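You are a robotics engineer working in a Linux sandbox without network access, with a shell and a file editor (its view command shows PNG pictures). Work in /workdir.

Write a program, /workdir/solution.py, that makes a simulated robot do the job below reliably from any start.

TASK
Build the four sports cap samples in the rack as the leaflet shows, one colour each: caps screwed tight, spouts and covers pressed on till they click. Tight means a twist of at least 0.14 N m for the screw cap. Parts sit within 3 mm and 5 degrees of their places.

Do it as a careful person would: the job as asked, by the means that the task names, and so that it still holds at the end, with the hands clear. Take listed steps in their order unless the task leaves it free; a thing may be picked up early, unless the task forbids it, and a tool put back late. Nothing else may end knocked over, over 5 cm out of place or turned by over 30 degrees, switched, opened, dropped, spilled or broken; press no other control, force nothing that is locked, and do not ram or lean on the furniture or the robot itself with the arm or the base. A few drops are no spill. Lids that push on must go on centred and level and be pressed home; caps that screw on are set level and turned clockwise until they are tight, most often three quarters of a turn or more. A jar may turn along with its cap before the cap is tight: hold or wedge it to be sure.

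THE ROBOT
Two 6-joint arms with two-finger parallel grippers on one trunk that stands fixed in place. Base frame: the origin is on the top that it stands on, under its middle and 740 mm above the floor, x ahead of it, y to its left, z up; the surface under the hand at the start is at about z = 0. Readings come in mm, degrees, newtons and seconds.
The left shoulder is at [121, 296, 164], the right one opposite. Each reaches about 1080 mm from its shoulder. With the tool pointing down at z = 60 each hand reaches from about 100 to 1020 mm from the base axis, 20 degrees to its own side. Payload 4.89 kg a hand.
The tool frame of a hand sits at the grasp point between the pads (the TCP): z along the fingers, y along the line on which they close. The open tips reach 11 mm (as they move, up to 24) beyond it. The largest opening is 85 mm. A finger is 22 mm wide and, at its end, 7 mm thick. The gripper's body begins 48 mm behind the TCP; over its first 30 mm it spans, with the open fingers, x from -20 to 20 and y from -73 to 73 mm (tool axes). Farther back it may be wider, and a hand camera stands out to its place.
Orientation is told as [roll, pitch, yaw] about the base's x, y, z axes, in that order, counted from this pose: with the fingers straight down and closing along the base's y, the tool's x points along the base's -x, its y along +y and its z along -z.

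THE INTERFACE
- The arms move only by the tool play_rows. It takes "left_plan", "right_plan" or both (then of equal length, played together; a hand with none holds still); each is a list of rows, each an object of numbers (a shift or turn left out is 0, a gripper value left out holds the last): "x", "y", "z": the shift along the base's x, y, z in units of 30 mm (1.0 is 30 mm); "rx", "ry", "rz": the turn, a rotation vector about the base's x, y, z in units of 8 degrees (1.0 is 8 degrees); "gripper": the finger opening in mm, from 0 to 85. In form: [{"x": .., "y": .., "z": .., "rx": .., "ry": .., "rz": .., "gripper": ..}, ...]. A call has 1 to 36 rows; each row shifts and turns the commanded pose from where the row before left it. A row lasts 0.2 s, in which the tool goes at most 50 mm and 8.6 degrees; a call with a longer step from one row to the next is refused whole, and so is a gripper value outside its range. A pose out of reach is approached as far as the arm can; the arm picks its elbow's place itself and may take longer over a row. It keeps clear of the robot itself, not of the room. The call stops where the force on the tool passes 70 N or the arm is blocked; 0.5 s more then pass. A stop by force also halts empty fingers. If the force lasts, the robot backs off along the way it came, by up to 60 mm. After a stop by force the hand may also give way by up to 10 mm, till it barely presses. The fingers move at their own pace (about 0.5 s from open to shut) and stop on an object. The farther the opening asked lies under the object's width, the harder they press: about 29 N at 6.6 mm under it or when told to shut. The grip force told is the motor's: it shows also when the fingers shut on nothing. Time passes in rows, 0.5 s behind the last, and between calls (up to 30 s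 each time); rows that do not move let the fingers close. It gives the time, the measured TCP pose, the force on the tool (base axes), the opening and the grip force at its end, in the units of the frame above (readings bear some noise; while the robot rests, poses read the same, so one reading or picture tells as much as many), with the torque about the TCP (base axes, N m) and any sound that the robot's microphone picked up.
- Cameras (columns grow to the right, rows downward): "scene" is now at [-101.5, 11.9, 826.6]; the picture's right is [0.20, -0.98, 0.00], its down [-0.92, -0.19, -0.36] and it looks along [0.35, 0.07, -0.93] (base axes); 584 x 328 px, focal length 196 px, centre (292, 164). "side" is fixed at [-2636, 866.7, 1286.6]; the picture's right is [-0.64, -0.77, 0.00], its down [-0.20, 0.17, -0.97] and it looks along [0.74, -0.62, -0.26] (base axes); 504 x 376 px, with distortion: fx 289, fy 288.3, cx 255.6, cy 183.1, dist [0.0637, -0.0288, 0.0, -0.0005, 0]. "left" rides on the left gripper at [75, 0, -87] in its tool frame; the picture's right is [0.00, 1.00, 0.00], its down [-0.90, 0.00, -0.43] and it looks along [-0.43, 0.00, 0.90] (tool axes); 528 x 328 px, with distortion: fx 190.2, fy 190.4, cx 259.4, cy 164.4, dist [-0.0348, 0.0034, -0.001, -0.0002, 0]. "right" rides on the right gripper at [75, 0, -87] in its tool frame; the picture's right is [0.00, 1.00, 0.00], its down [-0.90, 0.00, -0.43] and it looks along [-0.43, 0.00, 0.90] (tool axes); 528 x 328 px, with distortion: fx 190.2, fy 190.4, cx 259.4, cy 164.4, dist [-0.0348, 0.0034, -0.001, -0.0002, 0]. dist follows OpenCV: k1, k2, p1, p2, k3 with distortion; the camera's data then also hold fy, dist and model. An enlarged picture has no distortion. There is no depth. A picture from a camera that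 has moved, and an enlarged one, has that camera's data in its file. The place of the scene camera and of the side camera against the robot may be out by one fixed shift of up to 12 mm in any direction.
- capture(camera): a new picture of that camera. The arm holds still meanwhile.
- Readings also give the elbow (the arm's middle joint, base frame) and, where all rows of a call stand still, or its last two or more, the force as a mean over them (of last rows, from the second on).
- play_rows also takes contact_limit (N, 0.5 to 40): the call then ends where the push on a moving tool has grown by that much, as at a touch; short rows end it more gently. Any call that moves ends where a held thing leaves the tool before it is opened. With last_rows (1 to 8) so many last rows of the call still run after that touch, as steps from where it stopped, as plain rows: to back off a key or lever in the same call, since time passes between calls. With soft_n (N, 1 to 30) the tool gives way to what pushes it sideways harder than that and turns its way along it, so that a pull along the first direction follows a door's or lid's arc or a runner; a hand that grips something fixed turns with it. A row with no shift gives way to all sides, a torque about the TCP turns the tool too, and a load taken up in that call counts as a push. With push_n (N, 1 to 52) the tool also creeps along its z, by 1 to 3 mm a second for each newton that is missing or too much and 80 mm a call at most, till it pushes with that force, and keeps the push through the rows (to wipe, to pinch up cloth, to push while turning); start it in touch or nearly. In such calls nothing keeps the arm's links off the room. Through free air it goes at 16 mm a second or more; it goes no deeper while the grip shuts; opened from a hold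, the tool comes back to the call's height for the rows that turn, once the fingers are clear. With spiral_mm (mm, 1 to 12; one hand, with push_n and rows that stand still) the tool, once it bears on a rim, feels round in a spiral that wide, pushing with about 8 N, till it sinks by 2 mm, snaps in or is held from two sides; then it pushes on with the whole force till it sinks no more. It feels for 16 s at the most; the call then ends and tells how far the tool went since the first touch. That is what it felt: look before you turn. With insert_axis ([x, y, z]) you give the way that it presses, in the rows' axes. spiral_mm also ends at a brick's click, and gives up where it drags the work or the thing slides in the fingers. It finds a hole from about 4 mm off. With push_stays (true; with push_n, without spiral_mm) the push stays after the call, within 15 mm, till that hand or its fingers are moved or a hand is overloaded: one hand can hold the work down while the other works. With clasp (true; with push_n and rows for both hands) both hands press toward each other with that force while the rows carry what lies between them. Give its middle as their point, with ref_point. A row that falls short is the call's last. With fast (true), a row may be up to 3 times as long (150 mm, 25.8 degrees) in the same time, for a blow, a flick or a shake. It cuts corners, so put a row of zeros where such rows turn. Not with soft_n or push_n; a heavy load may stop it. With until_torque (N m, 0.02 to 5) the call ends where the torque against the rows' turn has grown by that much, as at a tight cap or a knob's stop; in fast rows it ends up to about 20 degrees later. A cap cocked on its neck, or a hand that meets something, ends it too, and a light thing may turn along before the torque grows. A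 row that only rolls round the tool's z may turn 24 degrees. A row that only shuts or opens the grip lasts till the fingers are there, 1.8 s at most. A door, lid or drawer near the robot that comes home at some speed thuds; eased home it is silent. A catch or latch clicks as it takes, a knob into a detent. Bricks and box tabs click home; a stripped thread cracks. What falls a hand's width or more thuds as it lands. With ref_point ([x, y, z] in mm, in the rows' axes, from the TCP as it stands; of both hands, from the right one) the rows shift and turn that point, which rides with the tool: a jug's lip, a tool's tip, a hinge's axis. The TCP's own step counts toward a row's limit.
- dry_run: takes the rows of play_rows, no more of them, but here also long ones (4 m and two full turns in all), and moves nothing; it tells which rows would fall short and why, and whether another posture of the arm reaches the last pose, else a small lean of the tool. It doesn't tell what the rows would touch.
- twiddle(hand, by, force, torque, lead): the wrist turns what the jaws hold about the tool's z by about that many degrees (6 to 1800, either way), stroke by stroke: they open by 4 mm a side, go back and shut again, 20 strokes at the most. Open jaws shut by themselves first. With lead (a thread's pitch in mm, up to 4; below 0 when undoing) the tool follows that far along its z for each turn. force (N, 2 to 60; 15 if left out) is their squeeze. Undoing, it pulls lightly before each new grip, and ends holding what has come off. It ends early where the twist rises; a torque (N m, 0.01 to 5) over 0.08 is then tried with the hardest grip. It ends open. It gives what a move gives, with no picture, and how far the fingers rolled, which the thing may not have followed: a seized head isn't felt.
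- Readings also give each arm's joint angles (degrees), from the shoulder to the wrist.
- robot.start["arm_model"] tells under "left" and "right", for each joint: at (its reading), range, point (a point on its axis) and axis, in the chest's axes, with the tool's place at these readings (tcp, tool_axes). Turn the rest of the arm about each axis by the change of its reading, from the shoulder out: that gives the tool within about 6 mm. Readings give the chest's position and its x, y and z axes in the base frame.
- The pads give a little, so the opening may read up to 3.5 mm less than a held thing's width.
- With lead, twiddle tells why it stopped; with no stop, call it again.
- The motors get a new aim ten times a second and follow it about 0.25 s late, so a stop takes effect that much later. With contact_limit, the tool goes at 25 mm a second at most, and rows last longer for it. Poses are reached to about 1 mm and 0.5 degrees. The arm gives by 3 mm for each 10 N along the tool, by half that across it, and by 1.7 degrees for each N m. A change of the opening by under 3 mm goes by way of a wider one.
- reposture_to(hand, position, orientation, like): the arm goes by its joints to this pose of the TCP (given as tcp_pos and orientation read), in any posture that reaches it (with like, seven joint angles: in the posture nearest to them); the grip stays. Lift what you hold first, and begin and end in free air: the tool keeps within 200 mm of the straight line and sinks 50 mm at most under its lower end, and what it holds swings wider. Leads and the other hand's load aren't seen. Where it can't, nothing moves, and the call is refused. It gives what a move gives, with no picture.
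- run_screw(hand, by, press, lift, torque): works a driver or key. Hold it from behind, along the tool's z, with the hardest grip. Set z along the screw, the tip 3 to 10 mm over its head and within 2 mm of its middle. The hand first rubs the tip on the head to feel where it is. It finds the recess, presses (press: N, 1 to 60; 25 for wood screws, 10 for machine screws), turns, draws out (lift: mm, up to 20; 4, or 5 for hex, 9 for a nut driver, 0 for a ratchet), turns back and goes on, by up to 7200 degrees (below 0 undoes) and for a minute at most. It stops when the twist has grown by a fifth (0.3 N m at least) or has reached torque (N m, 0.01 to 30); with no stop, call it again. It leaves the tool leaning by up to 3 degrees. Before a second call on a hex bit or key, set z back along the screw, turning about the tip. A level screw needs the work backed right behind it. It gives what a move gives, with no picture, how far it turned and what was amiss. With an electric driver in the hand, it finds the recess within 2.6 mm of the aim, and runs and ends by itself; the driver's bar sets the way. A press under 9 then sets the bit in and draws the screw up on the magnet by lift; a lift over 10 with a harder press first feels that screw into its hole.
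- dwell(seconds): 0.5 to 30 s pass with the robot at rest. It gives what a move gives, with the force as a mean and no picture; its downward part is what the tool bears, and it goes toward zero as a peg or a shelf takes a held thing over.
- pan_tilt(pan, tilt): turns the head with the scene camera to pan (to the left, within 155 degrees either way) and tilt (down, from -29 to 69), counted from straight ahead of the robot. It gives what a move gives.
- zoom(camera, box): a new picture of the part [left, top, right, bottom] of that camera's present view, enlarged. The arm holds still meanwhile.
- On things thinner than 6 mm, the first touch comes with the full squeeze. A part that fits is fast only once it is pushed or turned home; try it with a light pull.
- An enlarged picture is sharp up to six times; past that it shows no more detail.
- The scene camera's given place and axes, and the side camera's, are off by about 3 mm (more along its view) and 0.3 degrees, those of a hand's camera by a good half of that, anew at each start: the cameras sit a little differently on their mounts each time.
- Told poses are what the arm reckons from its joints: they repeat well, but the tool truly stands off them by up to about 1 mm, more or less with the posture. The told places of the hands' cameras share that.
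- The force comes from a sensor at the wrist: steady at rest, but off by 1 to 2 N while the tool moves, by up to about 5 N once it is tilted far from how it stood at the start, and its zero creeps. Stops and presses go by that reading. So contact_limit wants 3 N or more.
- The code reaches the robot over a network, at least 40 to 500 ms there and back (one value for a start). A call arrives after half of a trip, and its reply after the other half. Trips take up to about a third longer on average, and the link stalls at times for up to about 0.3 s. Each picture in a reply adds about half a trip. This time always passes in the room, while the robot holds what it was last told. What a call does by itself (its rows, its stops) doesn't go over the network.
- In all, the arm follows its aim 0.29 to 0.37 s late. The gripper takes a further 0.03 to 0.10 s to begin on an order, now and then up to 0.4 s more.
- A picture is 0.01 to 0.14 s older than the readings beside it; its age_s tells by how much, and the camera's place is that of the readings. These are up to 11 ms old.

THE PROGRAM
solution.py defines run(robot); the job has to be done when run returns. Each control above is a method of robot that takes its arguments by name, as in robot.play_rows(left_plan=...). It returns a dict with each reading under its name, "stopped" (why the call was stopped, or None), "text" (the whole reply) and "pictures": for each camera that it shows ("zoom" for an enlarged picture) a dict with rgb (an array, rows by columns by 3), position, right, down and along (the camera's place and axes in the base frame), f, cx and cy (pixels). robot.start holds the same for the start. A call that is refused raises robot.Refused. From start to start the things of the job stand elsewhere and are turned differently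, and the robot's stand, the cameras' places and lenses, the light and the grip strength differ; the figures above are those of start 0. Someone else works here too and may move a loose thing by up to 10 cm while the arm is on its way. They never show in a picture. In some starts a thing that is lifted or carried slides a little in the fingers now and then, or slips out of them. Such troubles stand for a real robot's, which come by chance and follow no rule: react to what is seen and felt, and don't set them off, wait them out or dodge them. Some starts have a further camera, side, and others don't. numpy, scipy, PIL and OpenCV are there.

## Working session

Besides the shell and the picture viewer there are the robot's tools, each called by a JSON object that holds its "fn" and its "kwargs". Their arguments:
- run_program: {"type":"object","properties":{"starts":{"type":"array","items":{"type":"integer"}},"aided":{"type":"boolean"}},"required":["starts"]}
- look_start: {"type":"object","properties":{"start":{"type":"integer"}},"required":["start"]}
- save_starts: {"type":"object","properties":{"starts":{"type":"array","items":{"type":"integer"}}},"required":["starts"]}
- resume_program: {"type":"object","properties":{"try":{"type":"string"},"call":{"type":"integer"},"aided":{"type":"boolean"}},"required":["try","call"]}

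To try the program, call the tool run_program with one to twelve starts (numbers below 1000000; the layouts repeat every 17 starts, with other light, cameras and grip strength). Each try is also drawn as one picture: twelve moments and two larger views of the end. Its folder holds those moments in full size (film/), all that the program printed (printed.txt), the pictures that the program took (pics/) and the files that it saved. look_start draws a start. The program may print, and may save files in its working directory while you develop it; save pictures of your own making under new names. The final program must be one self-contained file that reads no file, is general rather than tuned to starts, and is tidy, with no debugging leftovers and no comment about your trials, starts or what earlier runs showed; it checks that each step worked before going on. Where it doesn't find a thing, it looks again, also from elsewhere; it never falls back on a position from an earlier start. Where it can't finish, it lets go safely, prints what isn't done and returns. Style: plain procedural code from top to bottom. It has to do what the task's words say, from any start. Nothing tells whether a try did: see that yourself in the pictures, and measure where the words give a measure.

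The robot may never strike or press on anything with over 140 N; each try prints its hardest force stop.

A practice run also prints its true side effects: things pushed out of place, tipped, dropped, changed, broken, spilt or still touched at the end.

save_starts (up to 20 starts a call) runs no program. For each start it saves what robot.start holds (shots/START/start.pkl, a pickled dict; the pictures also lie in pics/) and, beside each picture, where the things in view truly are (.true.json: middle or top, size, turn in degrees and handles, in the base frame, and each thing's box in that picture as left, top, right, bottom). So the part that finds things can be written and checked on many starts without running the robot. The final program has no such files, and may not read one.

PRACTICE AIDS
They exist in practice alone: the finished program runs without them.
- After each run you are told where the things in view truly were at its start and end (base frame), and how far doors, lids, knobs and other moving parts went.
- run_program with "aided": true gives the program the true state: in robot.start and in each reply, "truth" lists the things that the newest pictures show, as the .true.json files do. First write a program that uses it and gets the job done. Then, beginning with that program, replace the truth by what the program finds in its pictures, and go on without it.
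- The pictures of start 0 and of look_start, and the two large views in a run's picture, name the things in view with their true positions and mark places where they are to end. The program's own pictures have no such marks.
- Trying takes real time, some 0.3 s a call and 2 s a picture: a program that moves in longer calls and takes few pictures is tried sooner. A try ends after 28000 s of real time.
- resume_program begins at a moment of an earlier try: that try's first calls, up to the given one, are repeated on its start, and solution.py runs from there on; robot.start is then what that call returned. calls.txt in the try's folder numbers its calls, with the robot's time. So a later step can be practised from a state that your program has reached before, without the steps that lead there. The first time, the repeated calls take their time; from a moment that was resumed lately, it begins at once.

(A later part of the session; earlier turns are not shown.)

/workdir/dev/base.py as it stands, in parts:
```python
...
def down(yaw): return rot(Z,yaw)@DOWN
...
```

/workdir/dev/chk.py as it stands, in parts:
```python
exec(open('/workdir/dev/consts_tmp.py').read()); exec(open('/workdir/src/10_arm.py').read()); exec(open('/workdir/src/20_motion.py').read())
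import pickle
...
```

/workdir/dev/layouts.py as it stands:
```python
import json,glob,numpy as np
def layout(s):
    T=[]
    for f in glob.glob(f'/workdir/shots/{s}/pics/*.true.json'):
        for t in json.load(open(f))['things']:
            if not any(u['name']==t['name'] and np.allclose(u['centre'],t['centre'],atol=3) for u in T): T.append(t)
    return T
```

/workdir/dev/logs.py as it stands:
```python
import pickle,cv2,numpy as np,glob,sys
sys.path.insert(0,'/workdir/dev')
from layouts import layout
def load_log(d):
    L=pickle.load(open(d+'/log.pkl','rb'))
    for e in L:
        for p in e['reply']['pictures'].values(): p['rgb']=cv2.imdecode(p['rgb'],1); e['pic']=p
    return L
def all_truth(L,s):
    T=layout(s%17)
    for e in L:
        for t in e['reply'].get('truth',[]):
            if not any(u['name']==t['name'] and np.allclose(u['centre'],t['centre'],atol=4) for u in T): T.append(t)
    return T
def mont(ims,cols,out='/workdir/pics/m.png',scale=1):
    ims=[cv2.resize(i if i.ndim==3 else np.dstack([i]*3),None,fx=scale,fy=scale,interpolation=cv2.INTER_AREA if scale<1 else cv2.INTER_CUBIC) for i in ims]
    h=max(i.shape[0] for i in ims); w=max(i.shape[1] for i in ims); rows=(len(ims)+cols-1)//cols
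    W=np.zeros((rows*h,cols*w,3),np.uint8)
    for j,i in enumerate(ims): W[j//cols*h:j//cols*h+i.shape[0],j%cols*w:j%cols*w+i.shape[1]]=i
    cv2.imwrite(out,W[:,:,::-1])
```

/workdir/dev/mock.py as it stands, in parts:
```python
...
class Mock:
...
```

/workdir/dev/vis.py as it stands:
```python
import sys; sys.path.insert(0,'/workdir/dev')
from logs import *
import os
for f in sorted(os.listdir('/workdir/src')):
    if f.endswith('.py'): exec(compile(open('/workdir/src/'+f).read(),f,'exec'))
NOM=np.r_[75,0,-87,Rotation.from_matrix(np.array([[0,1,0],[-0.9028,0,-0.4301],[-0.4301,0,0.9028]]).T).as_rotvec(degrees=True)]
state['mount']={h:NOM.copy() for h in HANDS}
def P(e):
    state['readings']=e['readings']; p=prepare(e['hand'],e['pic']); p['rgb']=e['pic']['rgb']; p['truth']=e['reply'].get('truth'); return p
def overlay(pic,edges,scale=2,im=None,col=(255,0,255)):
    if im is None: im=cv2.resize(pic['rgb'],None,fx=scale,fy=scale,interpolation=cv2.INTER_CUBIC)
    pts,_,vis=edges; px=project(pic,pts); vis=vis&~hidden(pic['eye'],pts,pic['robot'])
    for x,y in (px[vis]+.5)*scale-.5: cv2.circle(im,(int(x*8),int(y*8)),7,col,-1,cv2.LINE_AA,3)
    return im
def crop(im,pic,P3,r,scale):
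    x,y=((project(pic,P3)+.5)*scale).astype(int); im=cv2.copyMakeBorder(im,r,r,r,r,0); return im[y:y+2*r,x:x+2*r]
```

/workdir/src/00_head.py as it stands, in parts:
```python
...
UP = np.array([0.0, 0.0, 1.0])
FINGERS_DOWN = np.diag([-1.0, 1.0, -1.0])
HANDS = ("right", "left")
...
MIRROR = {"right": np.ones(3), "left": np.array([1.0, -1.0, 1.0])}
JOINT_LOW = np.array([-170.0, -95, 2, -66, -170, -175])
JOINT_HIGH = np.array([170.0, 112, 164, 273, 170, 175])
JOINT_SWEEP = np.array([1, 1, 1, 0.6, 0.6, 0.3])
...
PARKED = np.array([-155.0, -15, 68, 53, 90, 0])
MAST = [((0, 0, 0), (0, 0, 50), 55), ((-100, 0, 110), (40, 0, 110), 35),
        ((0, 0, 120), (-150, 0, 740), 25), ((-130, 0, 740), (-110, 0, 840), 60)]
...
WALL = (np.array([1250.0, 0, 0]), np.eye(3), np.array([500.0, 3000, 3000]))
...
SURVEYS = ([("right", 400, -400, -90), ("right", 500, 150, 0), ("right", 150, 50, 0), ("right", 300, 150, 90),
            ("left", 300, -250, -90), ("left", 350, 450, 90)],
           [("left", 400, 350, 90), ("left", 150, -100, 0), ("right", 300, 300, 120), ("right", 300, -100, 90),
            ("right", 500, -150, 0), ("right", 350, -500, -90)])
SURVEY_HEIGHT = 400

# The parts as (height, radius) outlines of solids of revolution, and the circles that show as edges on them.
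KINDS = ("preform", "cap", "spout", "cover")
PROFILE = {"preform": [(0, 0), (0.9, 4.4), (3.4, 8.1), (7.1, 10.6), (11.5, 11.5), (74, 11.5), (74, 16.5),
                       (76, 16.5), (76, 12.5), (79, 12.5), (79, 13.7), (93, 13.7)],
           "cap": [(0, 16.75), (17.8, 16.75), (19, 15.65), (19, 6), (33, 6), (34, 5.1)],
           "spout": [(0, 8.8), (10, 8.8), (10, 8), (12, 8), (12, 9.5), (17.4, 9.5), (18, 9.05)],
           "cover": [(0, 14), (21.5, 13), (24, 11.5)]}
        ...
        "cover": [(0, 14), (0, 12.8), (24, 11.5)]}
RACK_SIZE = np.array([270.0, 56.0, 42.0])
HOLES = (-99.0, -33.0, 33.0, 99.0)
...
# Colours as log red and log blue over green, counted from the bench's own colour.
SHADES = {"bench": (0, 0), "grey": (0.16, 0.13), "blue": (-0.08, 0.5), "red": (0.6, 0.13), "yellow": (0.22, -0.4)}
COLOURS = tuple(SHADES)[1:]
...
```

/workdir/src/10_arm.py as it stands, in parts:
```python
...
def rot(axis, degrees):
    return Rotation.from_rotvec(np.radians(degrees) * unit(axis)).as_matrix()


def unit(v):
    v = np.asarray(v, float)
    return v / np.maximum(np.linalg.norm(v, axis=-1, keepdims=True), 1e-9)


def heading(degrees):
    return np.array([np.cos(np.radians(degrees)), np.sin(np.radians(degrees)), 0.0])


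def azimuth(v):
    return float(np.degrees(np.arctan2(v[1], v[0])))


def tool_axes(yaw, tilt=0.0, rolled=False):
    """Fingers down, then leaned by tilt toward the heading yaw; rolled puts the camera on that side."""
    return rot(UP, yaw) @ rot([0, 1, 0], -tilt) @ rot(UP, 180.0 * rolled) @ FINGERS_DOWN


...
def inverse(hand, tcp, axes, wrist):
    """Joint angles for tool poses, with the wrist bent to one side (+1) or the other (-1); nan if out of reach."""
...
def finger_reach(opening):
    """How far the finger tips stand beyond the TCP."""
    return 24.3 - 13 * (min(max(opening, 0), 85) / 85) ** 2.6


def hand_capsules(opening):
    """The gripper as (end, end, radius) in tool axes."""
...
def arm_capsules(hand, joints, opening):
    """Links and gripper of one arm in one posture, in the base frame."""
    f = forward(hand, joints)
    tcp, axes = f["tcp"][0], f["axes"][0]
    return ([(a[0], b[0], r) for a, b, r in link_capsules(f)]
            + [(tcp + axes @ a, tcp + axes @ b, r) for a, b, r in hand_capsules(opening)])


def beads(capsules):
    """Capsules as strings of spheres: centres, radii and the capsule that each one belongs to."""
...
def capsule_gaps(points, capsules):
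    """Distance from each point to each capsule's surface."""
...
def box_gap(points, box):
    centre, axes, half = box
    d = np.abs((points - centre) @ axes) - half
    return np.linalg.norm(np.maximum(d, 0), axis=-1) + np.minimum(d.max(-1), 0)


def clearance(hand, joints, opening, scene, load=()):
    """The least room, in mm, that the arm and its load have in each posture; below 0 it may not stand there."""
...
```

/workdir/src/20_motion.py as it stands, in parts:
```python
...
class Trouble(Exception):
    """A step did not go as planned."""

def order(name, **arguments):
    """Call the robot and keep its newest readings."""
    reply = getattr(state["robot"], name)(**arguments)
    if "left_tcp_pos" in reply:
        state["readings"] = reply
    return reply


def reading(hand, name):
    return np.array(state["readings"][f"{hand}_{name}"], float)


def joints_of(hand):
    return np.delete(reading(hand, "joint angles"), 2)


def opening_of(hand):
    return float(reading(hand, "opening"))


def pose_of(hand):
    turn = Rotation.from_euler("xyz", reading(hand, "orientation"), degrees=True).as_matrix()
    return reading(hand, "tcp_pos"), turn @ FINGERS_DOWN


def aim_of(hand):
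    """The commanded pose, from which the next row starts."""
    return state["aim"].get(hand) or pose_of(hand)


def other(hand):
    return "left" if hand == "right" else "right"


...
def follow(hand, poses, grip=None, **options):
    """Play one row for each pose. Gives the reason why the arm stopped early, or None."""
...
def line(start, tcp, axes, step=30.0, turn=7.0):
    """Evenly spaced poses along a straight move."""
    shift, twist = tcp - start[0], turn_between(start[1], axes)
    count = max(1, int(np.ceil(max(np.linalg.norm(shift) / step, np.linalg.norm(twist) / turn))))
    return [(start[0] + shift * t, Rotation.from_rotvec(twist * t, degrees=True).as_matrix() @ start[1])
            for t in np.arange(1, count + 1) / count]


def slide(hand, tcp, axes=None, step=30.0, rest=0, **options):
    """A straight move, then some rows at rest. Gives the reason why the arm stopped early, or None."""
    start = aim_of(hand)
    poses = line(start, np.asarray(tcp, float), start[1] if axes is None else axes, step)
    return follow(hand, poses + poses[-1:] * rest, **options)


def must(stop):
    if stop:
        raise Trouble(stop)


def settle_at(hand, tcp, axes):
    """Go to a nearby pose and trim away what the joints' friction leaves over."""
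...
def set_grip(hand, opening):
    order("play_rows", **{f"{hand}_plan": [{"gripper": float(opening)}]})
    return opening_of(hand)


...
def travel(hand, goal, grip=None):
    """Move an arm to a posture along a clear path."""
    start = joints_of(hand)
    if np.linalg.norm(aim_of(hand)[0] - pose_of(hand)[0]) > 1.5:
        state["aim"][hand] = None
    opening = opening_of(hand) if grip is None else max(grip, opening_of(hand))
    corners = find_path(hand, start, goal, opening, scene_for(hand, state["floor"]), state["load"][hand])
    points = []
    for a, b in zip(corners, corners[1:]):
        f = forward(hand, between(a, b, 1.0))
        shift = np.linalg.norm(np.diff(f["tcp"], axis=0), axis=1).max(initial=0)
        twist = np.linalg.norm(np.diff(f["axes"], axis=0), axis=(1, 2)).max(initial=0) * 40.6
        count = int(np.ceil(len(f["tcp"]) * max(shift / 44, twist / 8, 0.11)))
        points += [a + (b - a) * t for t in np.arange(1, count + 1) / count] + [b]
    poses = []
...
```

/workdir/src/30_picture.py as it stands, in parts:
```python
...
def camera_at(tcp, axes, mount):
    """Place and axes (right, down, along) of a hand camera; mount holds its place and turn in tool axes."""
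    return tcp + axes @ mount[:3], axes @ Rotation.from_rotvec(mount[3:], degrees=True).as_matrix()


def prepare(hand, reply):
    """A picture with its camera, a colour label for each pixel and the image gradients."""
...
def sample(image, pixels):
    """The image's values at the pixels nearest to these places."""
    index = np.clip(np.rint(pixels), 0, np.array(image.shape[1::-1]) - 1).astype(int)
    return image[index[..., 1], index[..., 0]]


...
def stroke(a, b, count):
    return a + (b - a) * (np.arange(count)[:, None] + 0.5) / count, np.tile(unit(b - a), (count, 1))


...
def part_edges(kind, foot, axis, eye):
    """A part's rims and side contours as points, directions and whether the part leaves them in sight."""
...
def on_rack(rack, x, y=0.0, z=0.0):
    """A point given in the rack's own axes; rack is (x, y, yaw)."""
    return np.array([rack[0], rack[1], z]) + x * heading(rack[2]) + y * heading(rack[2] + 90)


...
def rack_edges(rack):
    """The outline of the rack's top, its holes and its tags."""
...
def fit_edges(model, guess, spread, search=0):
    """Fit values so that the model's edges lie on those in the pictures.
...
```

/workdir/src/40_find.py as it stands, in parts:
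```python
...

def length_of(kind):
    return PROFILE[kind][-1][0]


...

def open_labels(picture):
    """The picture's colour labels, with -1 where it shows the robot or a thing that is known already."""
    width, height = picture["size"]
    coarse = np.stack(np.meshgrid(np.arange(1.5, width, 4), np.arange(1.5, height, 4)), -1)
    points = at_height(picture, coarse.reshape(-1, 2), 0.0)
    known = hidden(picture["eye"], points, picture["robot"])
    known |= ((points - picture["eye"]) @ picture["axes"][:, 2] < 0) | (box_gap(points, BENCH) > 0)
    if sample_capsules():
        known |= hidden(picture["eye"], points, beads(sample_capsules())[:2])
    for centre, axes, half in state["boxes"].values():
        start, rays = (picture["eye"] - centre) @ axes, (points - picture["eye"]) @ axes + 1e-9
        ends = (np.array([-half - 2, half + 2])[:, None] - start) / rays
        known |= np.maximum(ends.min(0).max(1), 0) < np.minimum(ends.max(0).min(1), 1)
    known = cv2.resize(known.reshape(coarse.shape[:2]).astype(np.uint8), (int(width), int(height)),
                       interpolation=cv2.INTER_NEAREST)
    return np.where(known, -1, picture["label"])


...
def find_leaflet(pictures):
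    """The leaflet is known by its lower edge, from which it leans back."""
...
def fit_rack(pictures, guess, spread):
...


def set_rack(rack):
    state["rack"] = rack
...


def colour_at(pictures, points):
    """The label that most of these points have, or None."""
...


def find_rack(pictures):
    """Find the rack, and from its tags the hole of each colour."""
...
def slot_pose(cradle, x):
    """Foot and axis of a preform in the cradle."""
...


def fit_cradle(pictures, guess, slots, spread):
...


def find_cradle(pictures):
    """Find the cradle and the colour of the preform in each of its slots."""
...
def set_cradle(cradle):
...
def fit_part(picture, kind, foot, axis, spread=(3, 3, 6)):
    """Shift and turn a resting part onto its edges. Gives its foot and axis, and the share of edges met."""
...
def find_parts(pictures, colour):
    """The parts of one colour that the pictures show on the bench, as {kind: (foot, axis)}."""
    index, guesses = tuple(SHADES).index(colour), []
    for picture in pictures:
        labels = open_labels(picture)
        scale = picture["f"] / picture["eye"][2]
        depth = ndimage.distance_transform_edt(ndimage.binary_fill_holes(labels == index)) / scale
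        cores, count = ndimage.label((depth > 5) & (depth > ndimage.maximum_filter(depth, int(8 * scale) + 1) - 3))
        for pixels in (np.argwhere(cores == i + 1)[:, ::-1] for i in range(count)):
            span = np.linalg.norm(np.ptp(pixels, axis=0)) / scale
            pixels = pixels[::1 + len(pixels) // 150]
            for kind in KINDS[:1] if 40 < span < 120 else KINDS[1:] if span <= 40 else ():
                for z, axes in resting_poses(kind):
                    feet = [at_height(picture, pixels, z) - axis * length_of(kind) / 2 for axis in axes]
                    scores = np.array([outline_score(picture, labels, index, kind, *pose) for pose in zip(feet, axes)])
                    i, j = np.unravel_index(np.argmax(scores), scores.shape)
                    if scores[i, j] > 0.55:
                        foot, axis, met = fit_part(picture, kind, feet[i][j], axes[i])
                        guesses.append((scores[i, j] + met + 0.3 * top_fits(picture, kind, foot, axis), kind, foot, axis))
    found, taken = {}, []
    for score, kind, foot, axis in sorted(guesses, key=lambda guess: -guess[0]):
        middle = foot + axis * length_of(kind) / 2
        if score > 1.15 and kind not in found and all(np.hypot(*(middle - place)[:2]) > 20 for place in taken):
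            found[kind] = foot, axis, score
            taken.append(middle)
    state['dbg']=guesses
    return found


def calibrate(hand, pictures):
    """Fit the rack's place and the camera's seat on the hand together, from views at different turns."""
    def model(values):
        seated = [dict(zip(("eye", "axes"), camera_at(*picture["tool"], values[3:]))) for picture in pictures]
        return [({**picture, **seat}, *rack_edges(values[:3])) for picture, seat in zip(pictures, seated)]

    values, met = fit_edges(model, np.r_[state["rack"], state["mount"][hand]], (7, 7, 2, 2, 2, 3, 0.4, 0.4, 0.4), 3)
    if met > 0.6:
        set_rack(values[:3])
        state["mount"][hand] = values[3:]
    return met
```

```bash
cd /workdir && python3 - <<'E'
p='/workdir/src/00_head.py'; s=open(p).read()
s=s.replace('"grey": (0.16, 0.13)','"grey": (0.1, 0.085)')
s=s.replace('RACK_SIZE = np','''SEAT = {"preform": 8.0, "cap": 85.0, "spout": 104.0, "cover": 104.0}
GRIP_HEIGHT = {"preform": 41.5, "cap": 12.0, "spout": 10.0, "cover": 13.0}
GRIP_WIDTH = {"preform": 23.0, "cap": 33.5, "spout": 19.0, "cover": 27.5}
PITCH = 3.0
TIGHT = 0.17

# The rack, the cradle in which the preforms lie, and the leaflet. PIVOT is the height about which a sample rocks.
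PIVOT = 31.0
RACK_SIZE = np''')
s=s.replace('SURVEY_HEIGHT = 400\n','SURVEY_HEIGHT = 400\nTRAVEL_FLOOR = 135\n')
open(p,'w').write(s)

p='/workdir/src/10_arm.py'; s=open(p).read()
s=s.replace('''def tool_axes(yaw, tilt=0.0, rolled=False):
    """Fingers down, then leaned by tilt toward the heading yaw; rolled puts the camera on that side."""
    return rot(UP, yaw) @ rot([0, 1, 0], -tilt) @ rot(UP, 180.0 * rolled) @ FINGERS_DOWN''','''def tool_axes(yaw, tilt=0.0):
    """Fingers down, then leaned by tilt toward the heading yaw."""
    return rot(UP, yaw) @ rot([0, 1, 0], -tilt) @ FINGERS_DOWN''')
open(p,'w').write(s)

p='/workdir/src/20_motion.py'; s=open(p).read()
s=s.replace('state["load"][hand])','load_of(hand))')
open(p,'w').write(s)

p='/workdir/src/40_find.py'; s=open(p).read()
old=s[s.index('def length_of'):s.index('def open_labels')]
s=s.replace(old,'').replace('found[kind] = foot, axis, score','found[kind] = foot, axis').replace("    state['dbg']=guesses\n","")
s=s[:s.index('def calibrate')].rstrip()+'\n'
open(p,'w').write(s)
E
cat > src/35_world.py <<'E'
# ---------------------------------------------------------------- what stands where

def length_of(kind):
    return PROFILE[kind][-1][0]


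def radius_of(kind):
    return max(radius for _, radius in PROFILE[kind])


def part_capsules(kind, foot, axis):
    spans = {"preform": [(11.5, 75, 11.5), (76, 81, 17.5)], "cap": [(9.5, 9.5, 19), (22, 30, 7)],
             "spout": [(9, 9, 12.5)], "cover": [(12, 12, 17.5)]}
    return [(foot + low * axis, foot + high * axis, radius) for low, high, radius in spans[kind]]


def box_at(place, size):
    """The box of a thing that stands on the bench at place (x, y, yaw)."""
    return np.array([place[0], place[1], size[2] / 2]), rot(UP, place[2]), np.array(size) / 2


def hole_of(colour, z):
    return on_rack(state["rack"], state["holes"][colour], 0.0, z)


def sample_capsules(skip=()):
    return [capsule for colour, kind in state["built"] if colour not in skip
            for capsule in part_capsules(kind, hole_of(colour, SEAT[kind]), UP)]


def load_of(hand):
    """The part in this hand as capsules in tool axes."""
    held = state["held"]
    return part_capsules(held["kind"], held["foot"], held["axis"]) if held and held["hand"] == hand else []


def scene_for(hand, floor, skip=(), parked=False):
    """All that an arm has to keep clear of, but for the boxes, samples and parts named in skip."""
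    loose = [capsule for key, pose in state["loose"].items() if key not in skip
             for capsule in part_capsules(key[1], *pose)]
    return {"floor": floor, "capsules": MAST + loose + sample_capsules(skip),
            "boxes": [WALL] + [box for name, box in state["boxes"].items() if name not in skip],
            "arm": arm_capsules(other(hand), PARKED if parked else joints_of(other(hand)), 85)}


def is_parked(hand):
    return np.abs(joints_of(hand) - PARKED).max() < 7


def go_to(hand, posture, grip=None):
    """Park the other arm, then move this one."""
    if not is_parked(other(hand)):
        travel(other(hand), PARKED)
    travel(hand, posture, grip)


def choose(hand, axes, stops, opening, skip=(), load=(), costs=0.0):
    """The best of several ways to visit a place, as (effort, its number, its first posture), or None.

    Each way has its tool axes and the places that the tool passes.
    """
    scene, now, best = scene_for(hand, -10, skip, parked=True), joints_of(hand), None
    for wrist in (1, -1):
        joints = np.stack([inverse(hand, stop, axes, wrist) for stop in np.swapaxes(stops, 0, 1)], 1)
        room = clearance(hand, joints.reshape(-1, 6), opening, scene, load).reshape(len(axes), -1).min(1)
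        smooth = np.abs(np.diff(joints, axis=1)).max((1, 2), initial=0) < 35
        effort = (costs + np.abs((joints[:, 0] - now) * JOINT_SWEEP).max(1) + 15 * np.maximum(14 - room, 0)
                  + 70 * (wrist < 0) + 50 * (wrist * now[4] < 0) + 3 * np.maximum(35 - np.abs(joints[:, 0, 4]), 0))
        effort = np.where(smooth & (room > 2), effort, np.inf)
        i = int(np.argmin(effort))
        if effort[i] < (best[0] if best else np.inf):
            best = effort[i], i, joints[i, 0]
    return best


def hover_height(axes, load=()):
    """The height of the TCP at which the hand and its load clear all that stands on the bench."""
    centres, radii, _ = beads(hand_capsules(20) + list(load))
    return TRAVEL_FLOOR + 10 - (axes[..., 2, :] @ centres.T - radii).min(-1)


def raise_hand(hand):
    tcp, axes = aim_of(hand)
    must(slide(hand, [tcp[0], tcp[1], max(tcp[2], hover_height(axes, load_of(hand)))]))
E
cat > src/45_look.py <<'E'
# ---------------------------------------------------------------- looking

def zoom(hand, box):
    must(slide(hand, aim_of(hand)[0]))
    return prepare(hand, order("zoom", camera=hand, box=[float(edge) for edge in box])["pictures"]["zoom"])


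def look(hand, points, margin):
    """An enlarged picture of these points, with a margin in mm around them."""
    lens = state["robot"].start["pictures"][hand]
    size = np.array(np.shape(lens["rgb"])[1::-1], float)
    eye, axes = camera_at(*pose_of(hand), state["mount"][hand])
    seen = (np.atleast_2d(points) - eye) @ axes
    depth = np.maximum(seen[:, 2:], 30)
    low, high = ((lens["cx"], lens["cy"]) + lens["f"] * (seen[:, :2] + side * margin) / depth for side in (-1, 1))
    low, high = np.clip(low.min(0), 0, size), np.clip(high.max(0), 0, size)
    half = size / 2 * np.clip(((high - low) / size).max(), 0.2, 0.9)
    middle = np.clip((low + high) / 2, half + 1, size - half - 1)
    return zoom(hand, np.r_[middle - half, middle + half])


def behind(picture, capsules):
    """The picture with these capsules added to what hides things in it."""
    if not capsules:
        return picture
    return {**picture, "robot": tuple(np.concatenate(pair) for pair in zip(picture["robot"], beads(capsules)))}


def view_from(hand, point, height, yaws):
    """Bring a hand over a point, fingers down, at one of these yaws or as near to it as there is room."""
    ways = [(tool_axes(yaw), np.r_[point[:2], height] + shift, 3 * np.linalg.norm(shift)) for yaw in yaws
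            for shift in [0 * UP] + [60 * heading(angle) for angle in range(0, 360, 60)]]
    axes, stops, costs = (np.array(column) for column in zip(*ways))
    best = choose(hand, axes, stops[:, None], 85, load=load_of(hand), costs=costs)
    if best:
        go_to(hand, best[2], None if load_of(hand) else 85)
    return best is not None


def note_parts(pictures):
    for colour in COLOURS:
        for kind, pose in find_parts(pictures, colour).items():
            if (colour, kind) not in state["built"]:
                state["loose"][colour, kind] = pose
                state["slots"].pop(colour if kind == "preform" else None, None)


def missing_parts():
    held = state["held"] and (state["held"]["colour"], state["held"]["kind"])
    return [(colour, kind) for kind in KINDS for colour in COLOURS
            if (colour, kind) not in [*state["loose"], *state["built"], held]]


def survey():
    """Look over the whole bench, and once more from other places if something is still missing."""
    pictures = []
    for places in SURVEYS:
        for hand, x, y, yaw in places:
            go_to(hand, inverse(hand, [x, y, SURVEY_HEIGHT], tool_axes(yaw), 1)[0], 85)
            pictures.append(zoom(hand, SURVEY_BOX))
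        if "leaflet" not in state["boxes"]:
            find_leaflet(pictures)
        rack_seen = find_rack(pictures)
        if "cradle" not in state["boxes"]:
            find_cradle(pictures)
        note_parts(pictures)
        if rack_seen and "leaflet" in state["boxes"] and not missing_parts():
            return
    if not rack_seen:
        raise Trouble("the rack is not to be seen")


def calibrate(hand):
    """Fit the camera's seat on the hand together with the rack's place, from views at different turns."""
    pictures = []
    for turn in (90, 180, 270, 0):
        centre = on_rack(state["rack"], 0, 0, RACK_SIZE[2])
        if len(pictures) < 3 and view_from(hand, centre, 220, state["rack"][2] + turn + np.array([-15, 0, 15])):
            pictures.append(behind(look(hand, centre, 100), sample_capsules()))

    def model(values):
        seats = [dict(zip(("eye", "axes"), camera_at(*picture["tool"], values[3:]))) for picture in pictures]
        return [({**picture, **seat}, *rack_edges(values[:3])) for picture, seat in zip(pictures, seats)]

    values = np.r_[state["rack"], state["mount"][hand]]
    for search in (3, 0, 0):
        values, met = fit_edges(model, values, (7, 7, 2, 2, 2, 3, 0.3, 0.3, 0.3), search)
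    print('calibrate', hand, len(pictures), round(met, 2), (values[3:] - state["mount"][hand]).round(2))  #DEV
    if met < 0.6 or len(pictures) < 2:
        raise RackMoved
    set_rack(values[:3])
    state["mount"][hand] = values[3:]
    state["calibrated"].add(hand)


def check_rack(picture):
    """Follow the rack's small shifts."""
    rack, met = fit_rack([picture], state["rack"], (6, 6, 2))
    print('  rack', (rack - state["rack"]).round(1), round(met, 2))  #DEV
    if met < 0.4:
        raise RackMoved
    set_rack(rack)


def fit_sample(picture, colour, kind):
    """The leaning axis of a sample whose uppermost part is of this kind, and the share of its edges met."""
    pivot = hole_of(colour, PIVOT)

    def model(lean):
        axis = unit(np.r_[lean, 70.0])
        points, directions, visible = part_edges(kind, pivot + (SEAT[kind] - PIVOT) * axis, axis, picture["eye"])
        return [(picture, points, directions, visible & (points[:, 2] > 70))]

    lean, met = fit_edges(model, np.zeros(2), (5.5, 5.5), 2)
    return unit(np.r_[lean, 70.0]), met


def check_held(picture):
    """Measure how the part sits in the fingers."""
    held, (tcp, axes) = state["held"], picture["tool"]
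    height = GRIP_HEIGHT[held["kind"]]

    def pose(values):
        axis = rot([0, 1, 0], values[2]) @ held["axis"]
        return held["foot"] + [values[0], values[3], values[1]] + height * (held["axis"] - axis), axis

    def model(values):
        foot, axis = pose(values)
        return [(picture, *part_edges(held["kind"], tcp + axes @ foot, axes @ axis, picture["eye"]))]

    values, met = fit_edges(model, np.zeros(4), (2, 2, 3, 0.5), 3)
    print('  held', values.round(2), round(met, 2))  #DEV
    held["foot"], held["axis"] = pose(values)
    return met
E
cat > src/50_carry.py <<'E'
# ---------------------------------------------------------------- picking up and setting down

def opening_for(kind):
    return GRIP_WIDTH[kind] + 19


def lean_of(axis_in_hand):
    """The tilt of the hand at which a part held along this axis stands upright."""
    return -np.degrees(np.arctan2(axis_in_hand[..., 0], -axis_in_hand[..., 2]))


def resting_tilt(kind, axis_in_hand):
    """The tilt at which a held part is put down: upright if the hand can do that, else lying."""
    lean = lean_of(axis_in_hand)
    return lean if abs(lean) < (57 if kind == "preform" else 50) else lean - 90 * np.sign(lean)


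def grasp_point(kind, foot, axis, axes):
    """Where the TCP goes so that the pads take the part deeply and miss the bench, now and when it is put down."""
    grip = foot + GRIP_HEIGHT[kind] * axis
    tilt = resting_tilt(kind, axis @ axes)
    height = GRIP_HEIGHT[kind] if tilt == lean_of(axis @ axes) else GRIP_WIDTH[kind] / 2
    depths = [(z - 3 - 9 * np.sqrt(1.0001 - cosine ** 2)) / cosine
              for z, cosine in ((grip[2], -axes[2, 2]), (height, np.cos(np.radians(tilt))))]
    return grip - (finger_reach(GRIP_WIDTH[kind]) - min(*depths, 12)) * axes[:, 2]


def plan_pick(hand, colour, kind, pose, to_mount):
    """The best grasp as (effort, tool axes, hover posture), or None. Parts to be mounted need a fitting grasp."""
    foot, axis = pose
    yaws = np.arange(0, 360, 10) if abs(axis[2]) > 0.7 else azimuth(axis) + np.array([0, 180])
    tilts = (0, 35, 40, 45) if kind == "preform" else (0, 15, 30, 45)
    axes = np.array([tool_axes(yaw, tilt) for yaw in yaws for tilt in sorted({*tilts, *np.negative(tilts)})])
    lean = np.abs(lean_of(axis @ axes))
    if kind == "preform":
        useful, costs = lean < (57 if to_mount else 140), 5 * np.abs(lean - 48)
    else:
        useful, costs = lean < (2 if to_mount else 137), 5 * lean
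    if not useful.any():
        return None
    axes, costs = axes[useful], costs[useful]
    grasps = np.array([grasp_point(kind, foot, axis, option) for option in axes])
    back = axes[:, :, 2] * ((hover_height(axes) - grasps[:, 2]) / axes[:, 2, 2])[:, None]
    stops = np.stack([grasps + share * back for share in (1, 0.7, 0.45, 0.2, 0)], 1)
    skip = [(colour, kind)]
    if kind == "preform" and colour in state["slots"]:
        skip += ["cradle"] + [(name, kind) for name in state["slots"]]
    best = choose(hand, axes, stops, opening_for(kind), skip, costs=costs)
    return best and (best[0], axes[best[1]], best[2])


def plan_place(hand, kind, hold, foot, tilt, skip=(), turning=False):
    """The best hover posture over the place where a held part's foot is to be, as (effort, posture), or None."""
    load = part_capsules(kind, *hold)
    axes = np.array([tool_axes(yaw, tilt) for yaw in range(0, 360, 10)])
    goal = foot - axes @ hold[0]
    lift = UP * (hover_height(axes, load) - goal[:, 2])[:, None]
    away = -45 * axes[:, :, 2]
    stops = np.stack([goal + lift - 20 * axes[:, :, 0] * (abs(tilt) < 20), goal + lift, goal + lift / 2, goal,
                      goal + away, goal + away + lift / 2, goal + away * [1, 1, 0] + lift], 1)
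    costs = 0.5 * CLOCKWISE[hand] * np.nan_to_num(inverse(hand, goal, axes, 1)[:, 5]) + 90 if turning else 0.0
    best = choose(hand, axes, stops, GRIP_WIDTH[kind] + 12, skip, costs=costs)
    return best and (best[0], best[2])


def locate(hand, colour, kind):
    """Look closely at where a part is thought to be. Gives its pose, or None if it is not there any more."""
    foot, axis = state["loose"].pop((colour, kind))
    middle = foot + axis * length_of(kind) / 2
    if kind == "preform" and colour in state["slots"]:
        picture = look(hand, middle, 85)
        cradle, met = fit_cradle([picture], state["cradle"], state["slots"].values(), (6, 6, 2))
        *pose, part_met = fit_part(picture, kind, *slot_pose(cradle, state["slots"][colour]), (2, 2, 1))
        print('  cradle', (cradle - state["cradle"]).round(1), round(met, 2), round(part_met, 2), (pose[0] - slot_pose(cradle, state["slots"][colour])[0]).round(1))  #DEV
        if part_met > 0.25 and colour_at([picture], stroke(middle - 30 * axis, middle + 20 * axis, 15)[0]) == colour:
            set_cradle(cradle)
            state["loose"][colour, kind] = tuple(pose)
        else:
            del state["slots"][colour]
    else:
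        pose = find_parts([look(hand, middle, 15 + length_of(kind) * 0.7)], colour).get(kind)
        if pose:
            print('  part', (pose[0] - foot).round(1), pose[1].round(2))  #DEV
            state["loose"][colour, kind] = pose
    return state["loose"].get((colour, kind))


def is_holding(hand, kind):
    return -4.5 < opening_of(hand) - GRIP_WIDTH[kind] < 2.5


def pick(hand, colour, kind, axes, posture):
    """Look at a part from above, take it and lift it."""
    before = state["loose"][colour, kind]
    go_to(hand, posture, opening_for(kind))
    pose = locate(hand, colour, kind)
    if not pose or np.linalg.norm(pose[0] - before[0]) > 8 or pose[1] @ before[1] < 0.98:
        raise Trouble("it is not where it was")
    if abs(pose[1][2]) < 0.7:
        axes = rot(UP, azimuth(pose[1]) - azimuth(before[1])) @ axes
    hover, grasp = aim_of(hand)[0], grasp_point(kind, *pose, axes)
    near = grasp + axes[:, 2] * 38 / axes[2, 2]
    must(slide(hand, near, axes))
    stop = slide(hand, grasp, step=5, rest=1, contact_limit=7)
    if not stop:
        tcp, axes = pose_of(hand)
        print('  grasp err', ((tcp - grasp) @ axes).round(1), end=' ')  #DEV
        set_grip(hand, 0)
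        print('width', opening_of(hand))  #DEV
    if stop or not is_holding(hand, kind):
        set_grip(hand, opening_for(kind))
        must(slide(hand, hover))
        raise Trouble("the fingers did not get it")
    foot, axis = state["loose"].pop((colour, kind))
    state["slots"].pop(colour if kind == "preform" else None, None)
    state["held"] = {"hand": hand, "colour": colour, "kind": kind,
                     "foot": (foot - tcp) @ axes * [1, 0, 1], "axis": unit(axis @ axes * [1, 0, 1])}
    must(follow(hand, [(grasp + 4 * UP, aim_of(hand)[1])] + line((grasp + 4 * UP, aim_of(hand)[1]), hover, aim_of(hand)[1])))
    raise_hand(hand)


def held_pose(hand):
    """Foot and axis of the held part in the base frame."""
    tcp, axes = pose_of(hand)
    return tcp + axes @ state["held"]["foot"], axes @ state["held"]["axis"]


def tool_for(foot, axis, axes):
    """The tool pose, turned the least from these axes, that brings the held part to this foot and axis."""
    axes = Rotation.align_vectors(axis, axes @ state["held"]["axis"])[0].as_matrix() @ axes
    return foot - axes @ state["held"]["foot"], axes


def let_go(hand, kind):
    """Open the fingers, draw them back and rise."""
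    state["held"] = None
    set_grip(hand, GRIP_WIDTH[kind] + 12)
    tcp, axes = aim_of(hand)
    must(slide(hand, tcp - 45 * axes[:, 2], step=15))
    raise_hand(hand)


def free_spots():
    """Places on the bench with room around them, the roomiest and most central first."""
    spots = np.array([(x, y, 15.0) for x in range(180, 560, 30) for y in range(-330, 331, 30)])
    scene = scene_for(HANDS[0], 0, parked=True)
    room = np.min([capsule_gaps(spots, scene["capsules"]).min(1)] + [box_gap(spots, box) for box in scene["boxes"]], 0)
    rank = 4 * np.minimum(room, 90) - np.linalg.norm(spots - on_rack(state["rack"], 0), axis=1) / 4
    return [spots[i] * [1, 1, 0] for i in np.argsort(-rank) if room[i] > 45]


def set_down(hand):
    """Put the held part on a free spot from which it can be taken again, upright if the grasp allows."""
    held = state["held"]
    colour, kind = held["colour"], held["kind"]
    upright = kind != "preform" and abs(lean_of(held["axis"])) < 50
    tilt = lean_of(held["axis"]) - 90 * np.sign(lean_of(held["axis"])) * (not upright)
    for spot in free_spots()[:40]:
        foot = spot + UP * (0 if upright else radius_of(kind))
        plan = plan_place(hand, kind, (held["foot"], held["axis"]), foot, tilt)
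        if plan and (not upright or plan_step(colour, kind, (foot, UP))):
            break
    else:
        raise Trouble("there is no free spot to put it down")
    go_to(hand, plan[1])
    axes = aim_of(hand)[1]
    must(slide(hand, foot + 15 * UP - axes @ held["foot"]))
    slide(hand, foot - 4 * UP - axes @ held["foot"], step=1.5, contact_limit=4)
    state["loose"][colour, kind] = foot, (UP if upright else unit(axes @ held["axis"] * [1, 1, 0]))
    state["aim"][hand] = None
    let_go(hand, kind)
E
cat > src/60_build.py <<'E'
# ---------------------------------------------------------------- building the samples

def mounting_foot(colour, kind):
    """Where the fingers bring a part's foot. They leave a preform a little high, to miss the rack."""
    return hole_of(colour, SEAT[kind] + 12 * (kind == "preform"))


def plan_mount(hand, colour, kind, hold):
    return plan_place(hand, kind, hold, mounting_foot(colour, kind), lean_of(hold[1]),
                      [colour, "rack"] if kind == "preform" else [colour], kind == "cap")


def plan_step(colour, kind, pose):
    """The best way to take a part and mount it with the same hand, as (effort, hand, axes, posture), or None."""
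    ways = []
    for hand in HANDS:
        grasp = plan_pick(hand, colour, kind, pose, True)
        if grasp:
            hold = (pose[0] - grasp_point(kind, *pose, grasp[1])) @ grasp[1], pose[1] @ grasp[1]
            mount = plan_mount(hand, colour, kind, hold)
            if mount:
                ways.append((grasp[0] + mount[0], hand, *grasp[1:]))
    return min(ways, key=lambda way: way[0], default=None)


def line_up(hand, colour, kind):
    """Hover over a sample and measure the held part, the rack and the sample. Gives the sample's axis."""
    held = state["held"]
    plan = plan_mount(hand, colour, kind, (held["foot"], held["axis"]))
    if not plan:
        raise Trouble("there is no room to mount it")
    go_to(hand, plan[1])
    foot, axis = held_pose(hand)
    picture = look(hand, [foot, foot + length_of(kind) * axis, hole_of(colour, RACK_SIZE[2])], 24)
    if not is_holding(hand, kind) or check_held(picture) < 0.3:
        raise Trouble("it does not sit well in the fingers")
    picture = behind(picture, part_capsules(kind, *held_pose(hand)))
    check_rack(behind(picture, sample_capsules()))
    if kind == "preform":
        return UP
    axis, met = fit_sample(picture, colour, KINDS[KINDS.index(kind) - 1])
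    print('  sample', (70 * axis[:2]).round(1), round(met, 2))  #DEV
    if met < 0.3:
        raise Trouble("the sample is not to be seen")
    return axis


def lower(hand, colour, axis, start, end, force):
    """Bring the held part's foot down the sample's axis between two heights, or till it meets this force."""
    pivot = hole_of(colour, PIVOT)
    tcp, axes = tool_for(pivot + (start - PIVOT) * axis, axis, aim_of(hand)[1])
    must(slide(hand, [tcp[0], tcp[1], aim_of(hand)[0][2]], axes))
    must(slide(hand, tcp + 8 * axis))
    settle_at(hand, tcp, axes)
    print('  settle', ((pose_of(hand)[0] - tcp) @ axes).round(2), end=' ')  #DEV
    stop = slide(hand, aim_of(hand)[0] + (end - start) * axis, step=1.2, rest=1, contact_limit=force)
    print('foot', held_pose(hand)[0][2].round(1), stop, reading(hand, 'ft_force'), state["sounds"])  #DEV
    return held_pose(hand)[0][2]


def stand_upright(hand, colour, height):
    """Bring the sample, held by its uppermost part, to the middle of its hole, with no load on it."""
    must(slide(hand, *tool_for(hole_of(colour, height), UP, aim_of(hand)[1]), step=3, rest=1))


def insert_preform(hand, colour):
    line_up(hand, colour, "preform")
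    if lower(hand, colour, UP, RACK_SIZE[2] + 5, mounting_foot(colour, "preform")[2], 6) > RACK_SIZE[2] - 13:
        raise Trouble("it did not enter the hole")


def press_on(hand, colour, kind):
    """Press a spout or a cover on till it clicks."""
    axis = line_up(hand, colour, kind)
    state["sounds"] = ""
    below = KINDS[KINDS.index(kind) - 1]
    height = lower(hand, colour, axis, SEAT[below] + length_of(below) + 3, SEAT[kind] - 5, 16)
    if not state["sounds"] and height < SEAT[kind] + 4:
        slide(hand, pose_of(hand)[0] - 12 * axis, step=1, contact_limit=25)
        height = held_pose(hand)[0][2]
    if not state["sounds"]:
        raise Trouble("it did not click")
    stand_upright(hand, colour, height + 0.5)


def free_roll(hand, colour, pose, opening):
    """How far the hand can roll back and how far clockwise from a pose, and the least room on that way."""
    steps = np.arange(-340, 341, 5)
    joints = inverse(hand, *pose, np.sign(joints_of(hand)[4])) + np.outer(steps, [0, 0, 0, 0, 0, CLOCKWISE[hand]])
    room = clearance(hand, joints, opening, scene_for(hand, 0, [colour]))
    blocked = np.r_[-345, steps[room < 1], 345]
    back, forth = blocked[blocked <= 0].max() + 5, blocked[blocked >= 0].min() - 5
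    return max(-back, 0), max(forth, 0), room[(steps >= back) & (steps <= forth)].min(initial=10)


def screw_stroke(hand, colour, height, lean):
    """Turn the cap as far as the wrist goes, with the sample tipped against its hole so that it cannot spin.

    Gives whether the twist rose to the limit, and the height of the cap's foot.
    """
    pivot, upright = hole_of(colour, PIVOT), aim_of(hand)[1]
    ways = []
    for side in (-1, 1):
        axis = rot(side * heading(state["rack"][2] + 90), lean) @ UP
        _, angle, room = free_roll(hand, colour, tool_for(pivot + (SEAT["cap"] - PIVOT) * axis, axis, upright), 34)
        ways.append((angle + 10 * room + 8 * (side != state["side"]), side, angle, axis))
    _, state["side"], angle, axis = max(ways, key=lambda way: way[0])
    axes = tool_for(pivot, axis, upright)[1]

    def pose(turn):
        depth = max(height - PITCH * turn / 360, SEAT["cap"] - 0.5) - 2.2
        return tool_for(pivot + (depth - PIVOT) * axis, axis, rot(axis, -turn) @ axes)

    must(slide(hand, *pose(0), step=2.5, rest=1))
    print('  wedge', reading(hand, 'ft_force'), reading(hand, 'ft_torque'), angle, end=' ')  #DEV
    stop = follow(hand, [pose(turn) for turn in np.arange(0, angle + 1, 6)], until_torque=TIGHT)
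    height = PIVOT + np.linalg.norm(held_pose(hand)[0] - pivot)
    print('->', reading(hand, 'ft_force'), reading(hand, 'ft_torque'), 'j6', joints_of(hand)[5], 'h', round(height, 1), stop)  #DEV
    stand_upright(hand, colour, height)
    return bool(stop) and "torque" in stop, height


def regrip(hand, colour, height):
    """Let go of the cap, roll the wrist back and take the cap again."""
    set_grip(hand, GRIP_WIDTH["cap"] + 9)
    state["held"].update(foot=np.array([0, 0, finger_reach(GRIP_WIDTH["cap"]) + 3]), axis=-UP)
    tcp, axes = tool_for(hole_of(colour, height), UP, aim_of(hand)[1])
    angle = max(free_roll(hand, colour, (tcp, axes), GRIP_WIDTH["cap"] + 9)[0] - 10, 0)
    poses = [(tcp, rot(UP, turn) @ axes) for turn in np.linspace(0, angle, int(angle / 20) + 2)]
    must(follow(hand, line(aim_of(hand), tcp, axes) + poses + poses[-1:]))
    set_grip(hand, 0)
    if not is_holding(hand, "cap"):
        raise Trouble("the fingers did not get the cap again")


def screw_on(hand, colour):
    axis = line_up(hand, colour, "cap")
    height = lower(hand, colour, axis, SEAT["preform"] + length_of("preform") + 3, SEAT["cap"], 5)
    if height > SEAT["cap"] + 8:
        raise Trouble("it did not go over the neck")
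    for stroke_number in range(7):
        risen, height = screw_stroke(hand, colour, height, 6 + 0.5 * max(stroke_number - 2, 0))
        if risen and height < SEAT["cap"] + 2:
            return
        regrip(hand, colour, height)
    raise Trouble("it did not get tight")


def mount(hand, colour, kind):
    if kind == "preform":
        insert_preform(hand, colour)
    elif kind == "cap":
        screw_on(hand, colour)
    else:
        press_on(hand, colour, kind)
    let_go(hand, kind)
    state["built"].append((colour, kind))
    picture = look(hand, [hole_of(colour, RACK_SIZE[2]), hole_of(colour, SEAT[kind] + length_of(kind))], 35)
    check_rack(behind(picture, sample_capsules()))
    axis, met = fit_sample(picture, colour, kind)
    print('  after', (70 * axis[:2]).round(1), round(met, 2))  #DEV


def fetch(colour, kind):
    """Take a part so that it can be mounted, or else move it to where that will be possible."""
    pose = state["loose"][colour, kind]
    way = plan_step(colour, kind, pose)
    if way:
        if way[1] not in state["calibrated"]:
            calibrate(way[1])
        pick(way[1], colour, kind, *way[2:])
        return
    ways = [(plan[0], hand, *plan[1:]) for hand in HANDS for plan in [plan_pick(hand, colour, kind, pose, False)] if plan]
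    if not ways:
        raise Trouble("no hand can reach it")
    _, hand, axes, posture = min(ways, key=lambda way: way[0])
    pick(hand, colour, kind, axes, posture)
    set_down(hand)


def search(colour, kind, near):
    """Look for a part around the place where it was last."""
    hand = next((hand for hand in HANDS if not is_parked(hand)), HANDS[0])
    if view_from(hand, near, 300, range(0, 360, 30)):
        note_parts([look(hand, near * [1, 1, 0], 140)])
    if (colour, kind) not in state["loose"]:
        survey()


def build(colour, kind):
    near = None
    for attempt in range(6):
        try:
            if not state["held"]:
                if (colour, kind) not in state["loose"]:
                    search(colour, kind, near)
                near = state["loose"][colour, kind][0]
                fetch(colour, kind)
            if state["held"]:
                mount(state["held"]["hand"], colour, kind)
                return True
        except Trouble as trouble:
            print(f"{colour} {kind}: {trouble!r}")
            for hand in HANDS:
                state["aim"][hand] = None
                raise_hand(hand)
            if state["held"] and not is_holding(state["held"]["hand"], kind):
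                near = pose_of(state["held"]["hand"])[0]
                state["held"] = None
    return False


def run(robot):
    state.update(robot=robot, readings=robot.start, aim={}, sounds="", floor=280, mount={}, calibrated=set(),
                 boxes={}, loose={}, slots={}, built=[], held=None, side=1)
    for hand in HANDS:
        (tcp, axes), lens = pose_of(hand), robot.start["pictures"][hand]
        turn = Rotation.from_matrix(axes.T @ np.array([lens["right"], lens["down"], lens["along"]]).T)
        state["mount"][hand] = np.r_[(lens["position"] - tcp) @ axes, turn.as_rotvec(degrees=True)]
        must(slide(hand, [tcp[0], tcp[1], 380], step=45))
    survey()
    state["floor"] = TRAVEL_FLOOR
    print('missing', missing_parts())  #DEV
    for kind in KINDS:
        todo = list(COLOURS)
        while todo:
            ways = [(colour, kind) in state["loose"] and plan_step(colour, kind, state["loose"][colour, kind])
                    for colour in todo]
            colour = todo.pop(int(np.argmin([way[0] if way else np.inf for way in ways])))
            print('==', colour, kind, state["readings"]["clock"])  #DEV
            state["note"] = colour, kind  #DEV
            if not build(colour, kind):
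                print("not done:", colour, kind)
                return
E
python3 - <<'E'
p='/workdir/src/00_head.py'; s=open(p).read()
s=s.replace('SURVEY_HEIGHT = 400\n','SURVEY_HEIGHT = 400\nSURVEY_BOX = (115, 0, 405, 180)\n')
s=s.replace('JOINT_LOW =','CLOCKWISE = {"right": 1, "left": -1}\nJOINT_LOW =')
open(p,'w').write(s)
p='/workdir/src/20_motion.py'; s=open(p).read()
s=s.replace('''def order(name''','''class RackMoved(Trouble):
    """The rack is not where it was."""


def order(name''')
open(p,'w').write(s)
E
cat > build.sh <<'E'
#!/bin/bash
# ./build.sh dev [extra.py] | final
cd /workdir
python3 - "$@" <<'P'
import sys,glob,re
parts=[open(f).read().rstrip()+'\n' for f in sorted(glob.glob('src/*.py'))]
s='\n\n'.join(parts)
if sys.argv[1]=='final':
    s=''.join(l for l in s.splitlines(True) if not l.rstrip().endswith('#DEV'))
else:
    s+=open('dev/rec.py').read()
    for f in sys.argv[2:]: s+='\n'+open(f).read()
open('solution.py','w').write(s); compile(s,'solution.py','exec'); print(len(s.splitlines()),'lines')
P
E
chmod +x build.sh
cat > dev/rec.py <<'E'

# ---- dev recorder
import pickle,time,copy,inspect,traceback
LOG=[]
_order=order
def order(name,**k):
    r=_order(name,**k)
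    state['calls']=state.get('calls',0)+1
    if name in('zoom','capture'):
        tag=[f.function for f in inspect.stack(0)[1:7]]
        rr={a:b for a,b in r.items() if a!='pictures'}
        rr['pictures']={n:{**p,'rgb':cv2.imencode('.png',np.asarray(p['rgb']))[1]} for n,p in r['pictures'].items()}
        LOG.append(dict(tag=tag,note=state.get('note'),hand=k.get('camera'),box=k.get('box'),reply=rr,call=state['calls'],
            readings={a:b for a,b in state['readings'].items() if a not in('pictures','text','truth')},
            state=copy.deepcopy({a:b for a,b in state.items() if a not in('robot','readings','truth')})))
    if 'truth' in r: state['truth']=r['truth']
    return r
def dump(): pickle.dump(LOG,open('log.pkl','wb'))
_run=run
def run(robot):
    try: _run(robot)
    except Exception: print(traceback.format_exc())
    print('end clock',state['readings']['clock'],'calls',state['calls'],'cpu',round(time.process_time()))
    dump()
E
python3 - <<'E'
exec(open('/workdir/dev/vis.py').read())
for h in HANDS:
    q=inverse(h,[300,0,200],tool_axes(0),1)[0]; q2=inverse(h,[300,0,200],tool_axes(-10),1)[0]; print(h,(q2-q).round(1))
    q=inverse(h,[300,0,200],tool_axes(0),-1)[0]; q2=inverse(h,[300,0,200],tool_axes(-10),-1)[0]; print(h,(q2-q).round(1))
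E
```

```text
right [ 0.  0.  0.  0.  0. 10.]
right [ 0.  0.  0.  0.  0. 10.]
left [  0.   0.   0.   0.   0. -10.]
left [  0.   0.   0.   0.   0. -10.]
```

```bash
cd /workdir && cat > dev/mockrun.py <<'E'
import sys,time,glob,io,contextlib
sys.path.insert(0,'/workdir/dev')
from mock import *
from logs import load_log,all_truth
import os
NM={'screw cap':'cap','spout':'spout','dust cover':'cover'}
def full_layout(n):
    f=f'/workdir/dev/layout_{n%17}.json'
    if os.path.exists(f): import json; return json.load(open(f))
    return all_truth(load_log(f'/workdir/runs/026_start{n}'),n) if os.path.exists(f'/workdir/runs/026_start{n}') else layout(n)
def go(n,verbose=False):
    G={}; src='\n\n'.join(open(f).read() for f in sorted(glob.glob('/workdir/src/*.py')))
    src=''.join(l for l in src.splitlines(True) if not l.rstrip().endswith('#DEV')); open('/tmp/mocksrc.py','w').write(src)
    exec(compile(src,'/tmp/mocksrc.py','exec'),G); m=Mock(n,G); T=full_layout(n); S=G['state']; UP=G['UP']; ev=[]
    def survey():
        for h,x,y,yaw in G['SURVEYS'][0][-1:]: G['go_to'](h,G['inverse'](h,[x,y,400],G['tool_axes'](yaw),1)[0],85)
        L=([t for t in T if t['name']=='leaflet']+[dict(yaw=-90,centre=[560,100,0])])[0]; A=G['rot'](UP,L['yaw']+90)@G['rot']([0,1,0],27)
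        S['boxes']['leaflet']=(np.r_[L['centre'][:2],0]-96.5*G['heading'](L['yaw']+90)+A@(G['LEAFLET_SIZE']*[.45,0,.5]),A,G['LEAFLET_SIZE']/2)
        K=[t for t in T if t['name']=='sample rack'][0]; G['set_rack'](np.array([*K['centre'][:2],K['yaw']])); S['holes']=dict(zip(G['COLOURS'],G['HOLES']))
        P=[t for t in T if t['name']=='preform']; S['slots']=dict(zip(('blue','yellow','grey','red'),G['SLOTS']))
        G['set_cradle'](np.array([*np.mean([t['centre'] for t in P],0)[:2],P[0]['yaw']]))
        for name,k in NM.items():
            for c,t in zip(G['COLOURS'],[t for t in T if t['name']==name]): S['loose'][c,k]=(np.r_[t['centre'][:2],0.],UP)
    def locate(h,c,k): m.width=G['GRIP_WIDTH'][k]; return S['loose'][c,k]
    _build=G['build']
    def build(c,k):
        if (c,k) not in S['loose']: ev.append('?'); return True
        S['turned']=0; t=m.r['clock']; r=_build(c,k); return r
    _follow=G['follow']
    def follow(h,poses,grip=None,**o):
        r=_follow(h,poses,grip,**o)
        if 'contact_limit' in o: S['sounds']='snap'
        if 'until_torque' in o:
            S['turned']+=6*len(poses); ev.append(str(6*len(poses)))
            if S['turned']>650: return 'torque'
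        return r
    _mount=G['mount']; _sd=G['set_down']
    def mount(h,c,k): ev.append(h[0].upper()+('' if G['joints_of'](h)[4]>0 else '-')); _mount(h,c,k); ev[-1]+=('' if G['joints_of'](h)[4]>0 else '~')
    def set_down(h): ev.append('(move %s %s)'%(h,S['held']['kind'])); _sd(h)
    G.update(survey=survey,locate=locate,build=build,follow=follow,mount=mount,set_down=set_down,look=lambda *a:dict(robot=(np.zeros((0,3)),np.zeros(0))),check_held=lambda p:1,check_rack=lambda p:None,fit_sample=lambda *a:(UP,1),calibrate=lambda h:None)
    t=time.time(); G['run'](m); print('start',n,'clock %.0f calls %d cpu %.0f'%(m.r['clock'],m.calls,time.time()-t),' '.join(ev),flush=True)
for n in sys.argv[1:]: go(int(n))
E
time python3 dev/mockrun.py 0
```

```text
blue preform: Trouble('no clear way for the left arm')
blue preform: Trouble('no clear way for the left arm')
blue preform: Trouble('no clear way for the left arm')
blue preform: Trouble('no clear way for the left arm')
blue preform: Trouble('no clear way for the left arm')
blue preform: Trouble('no clear way for the left arm')
not done: blue preform
start 0 clock 127 calls 59 cpu 34 L L L
real	0m34.640s
user	1m2.035s
sys	0m1.019s
```

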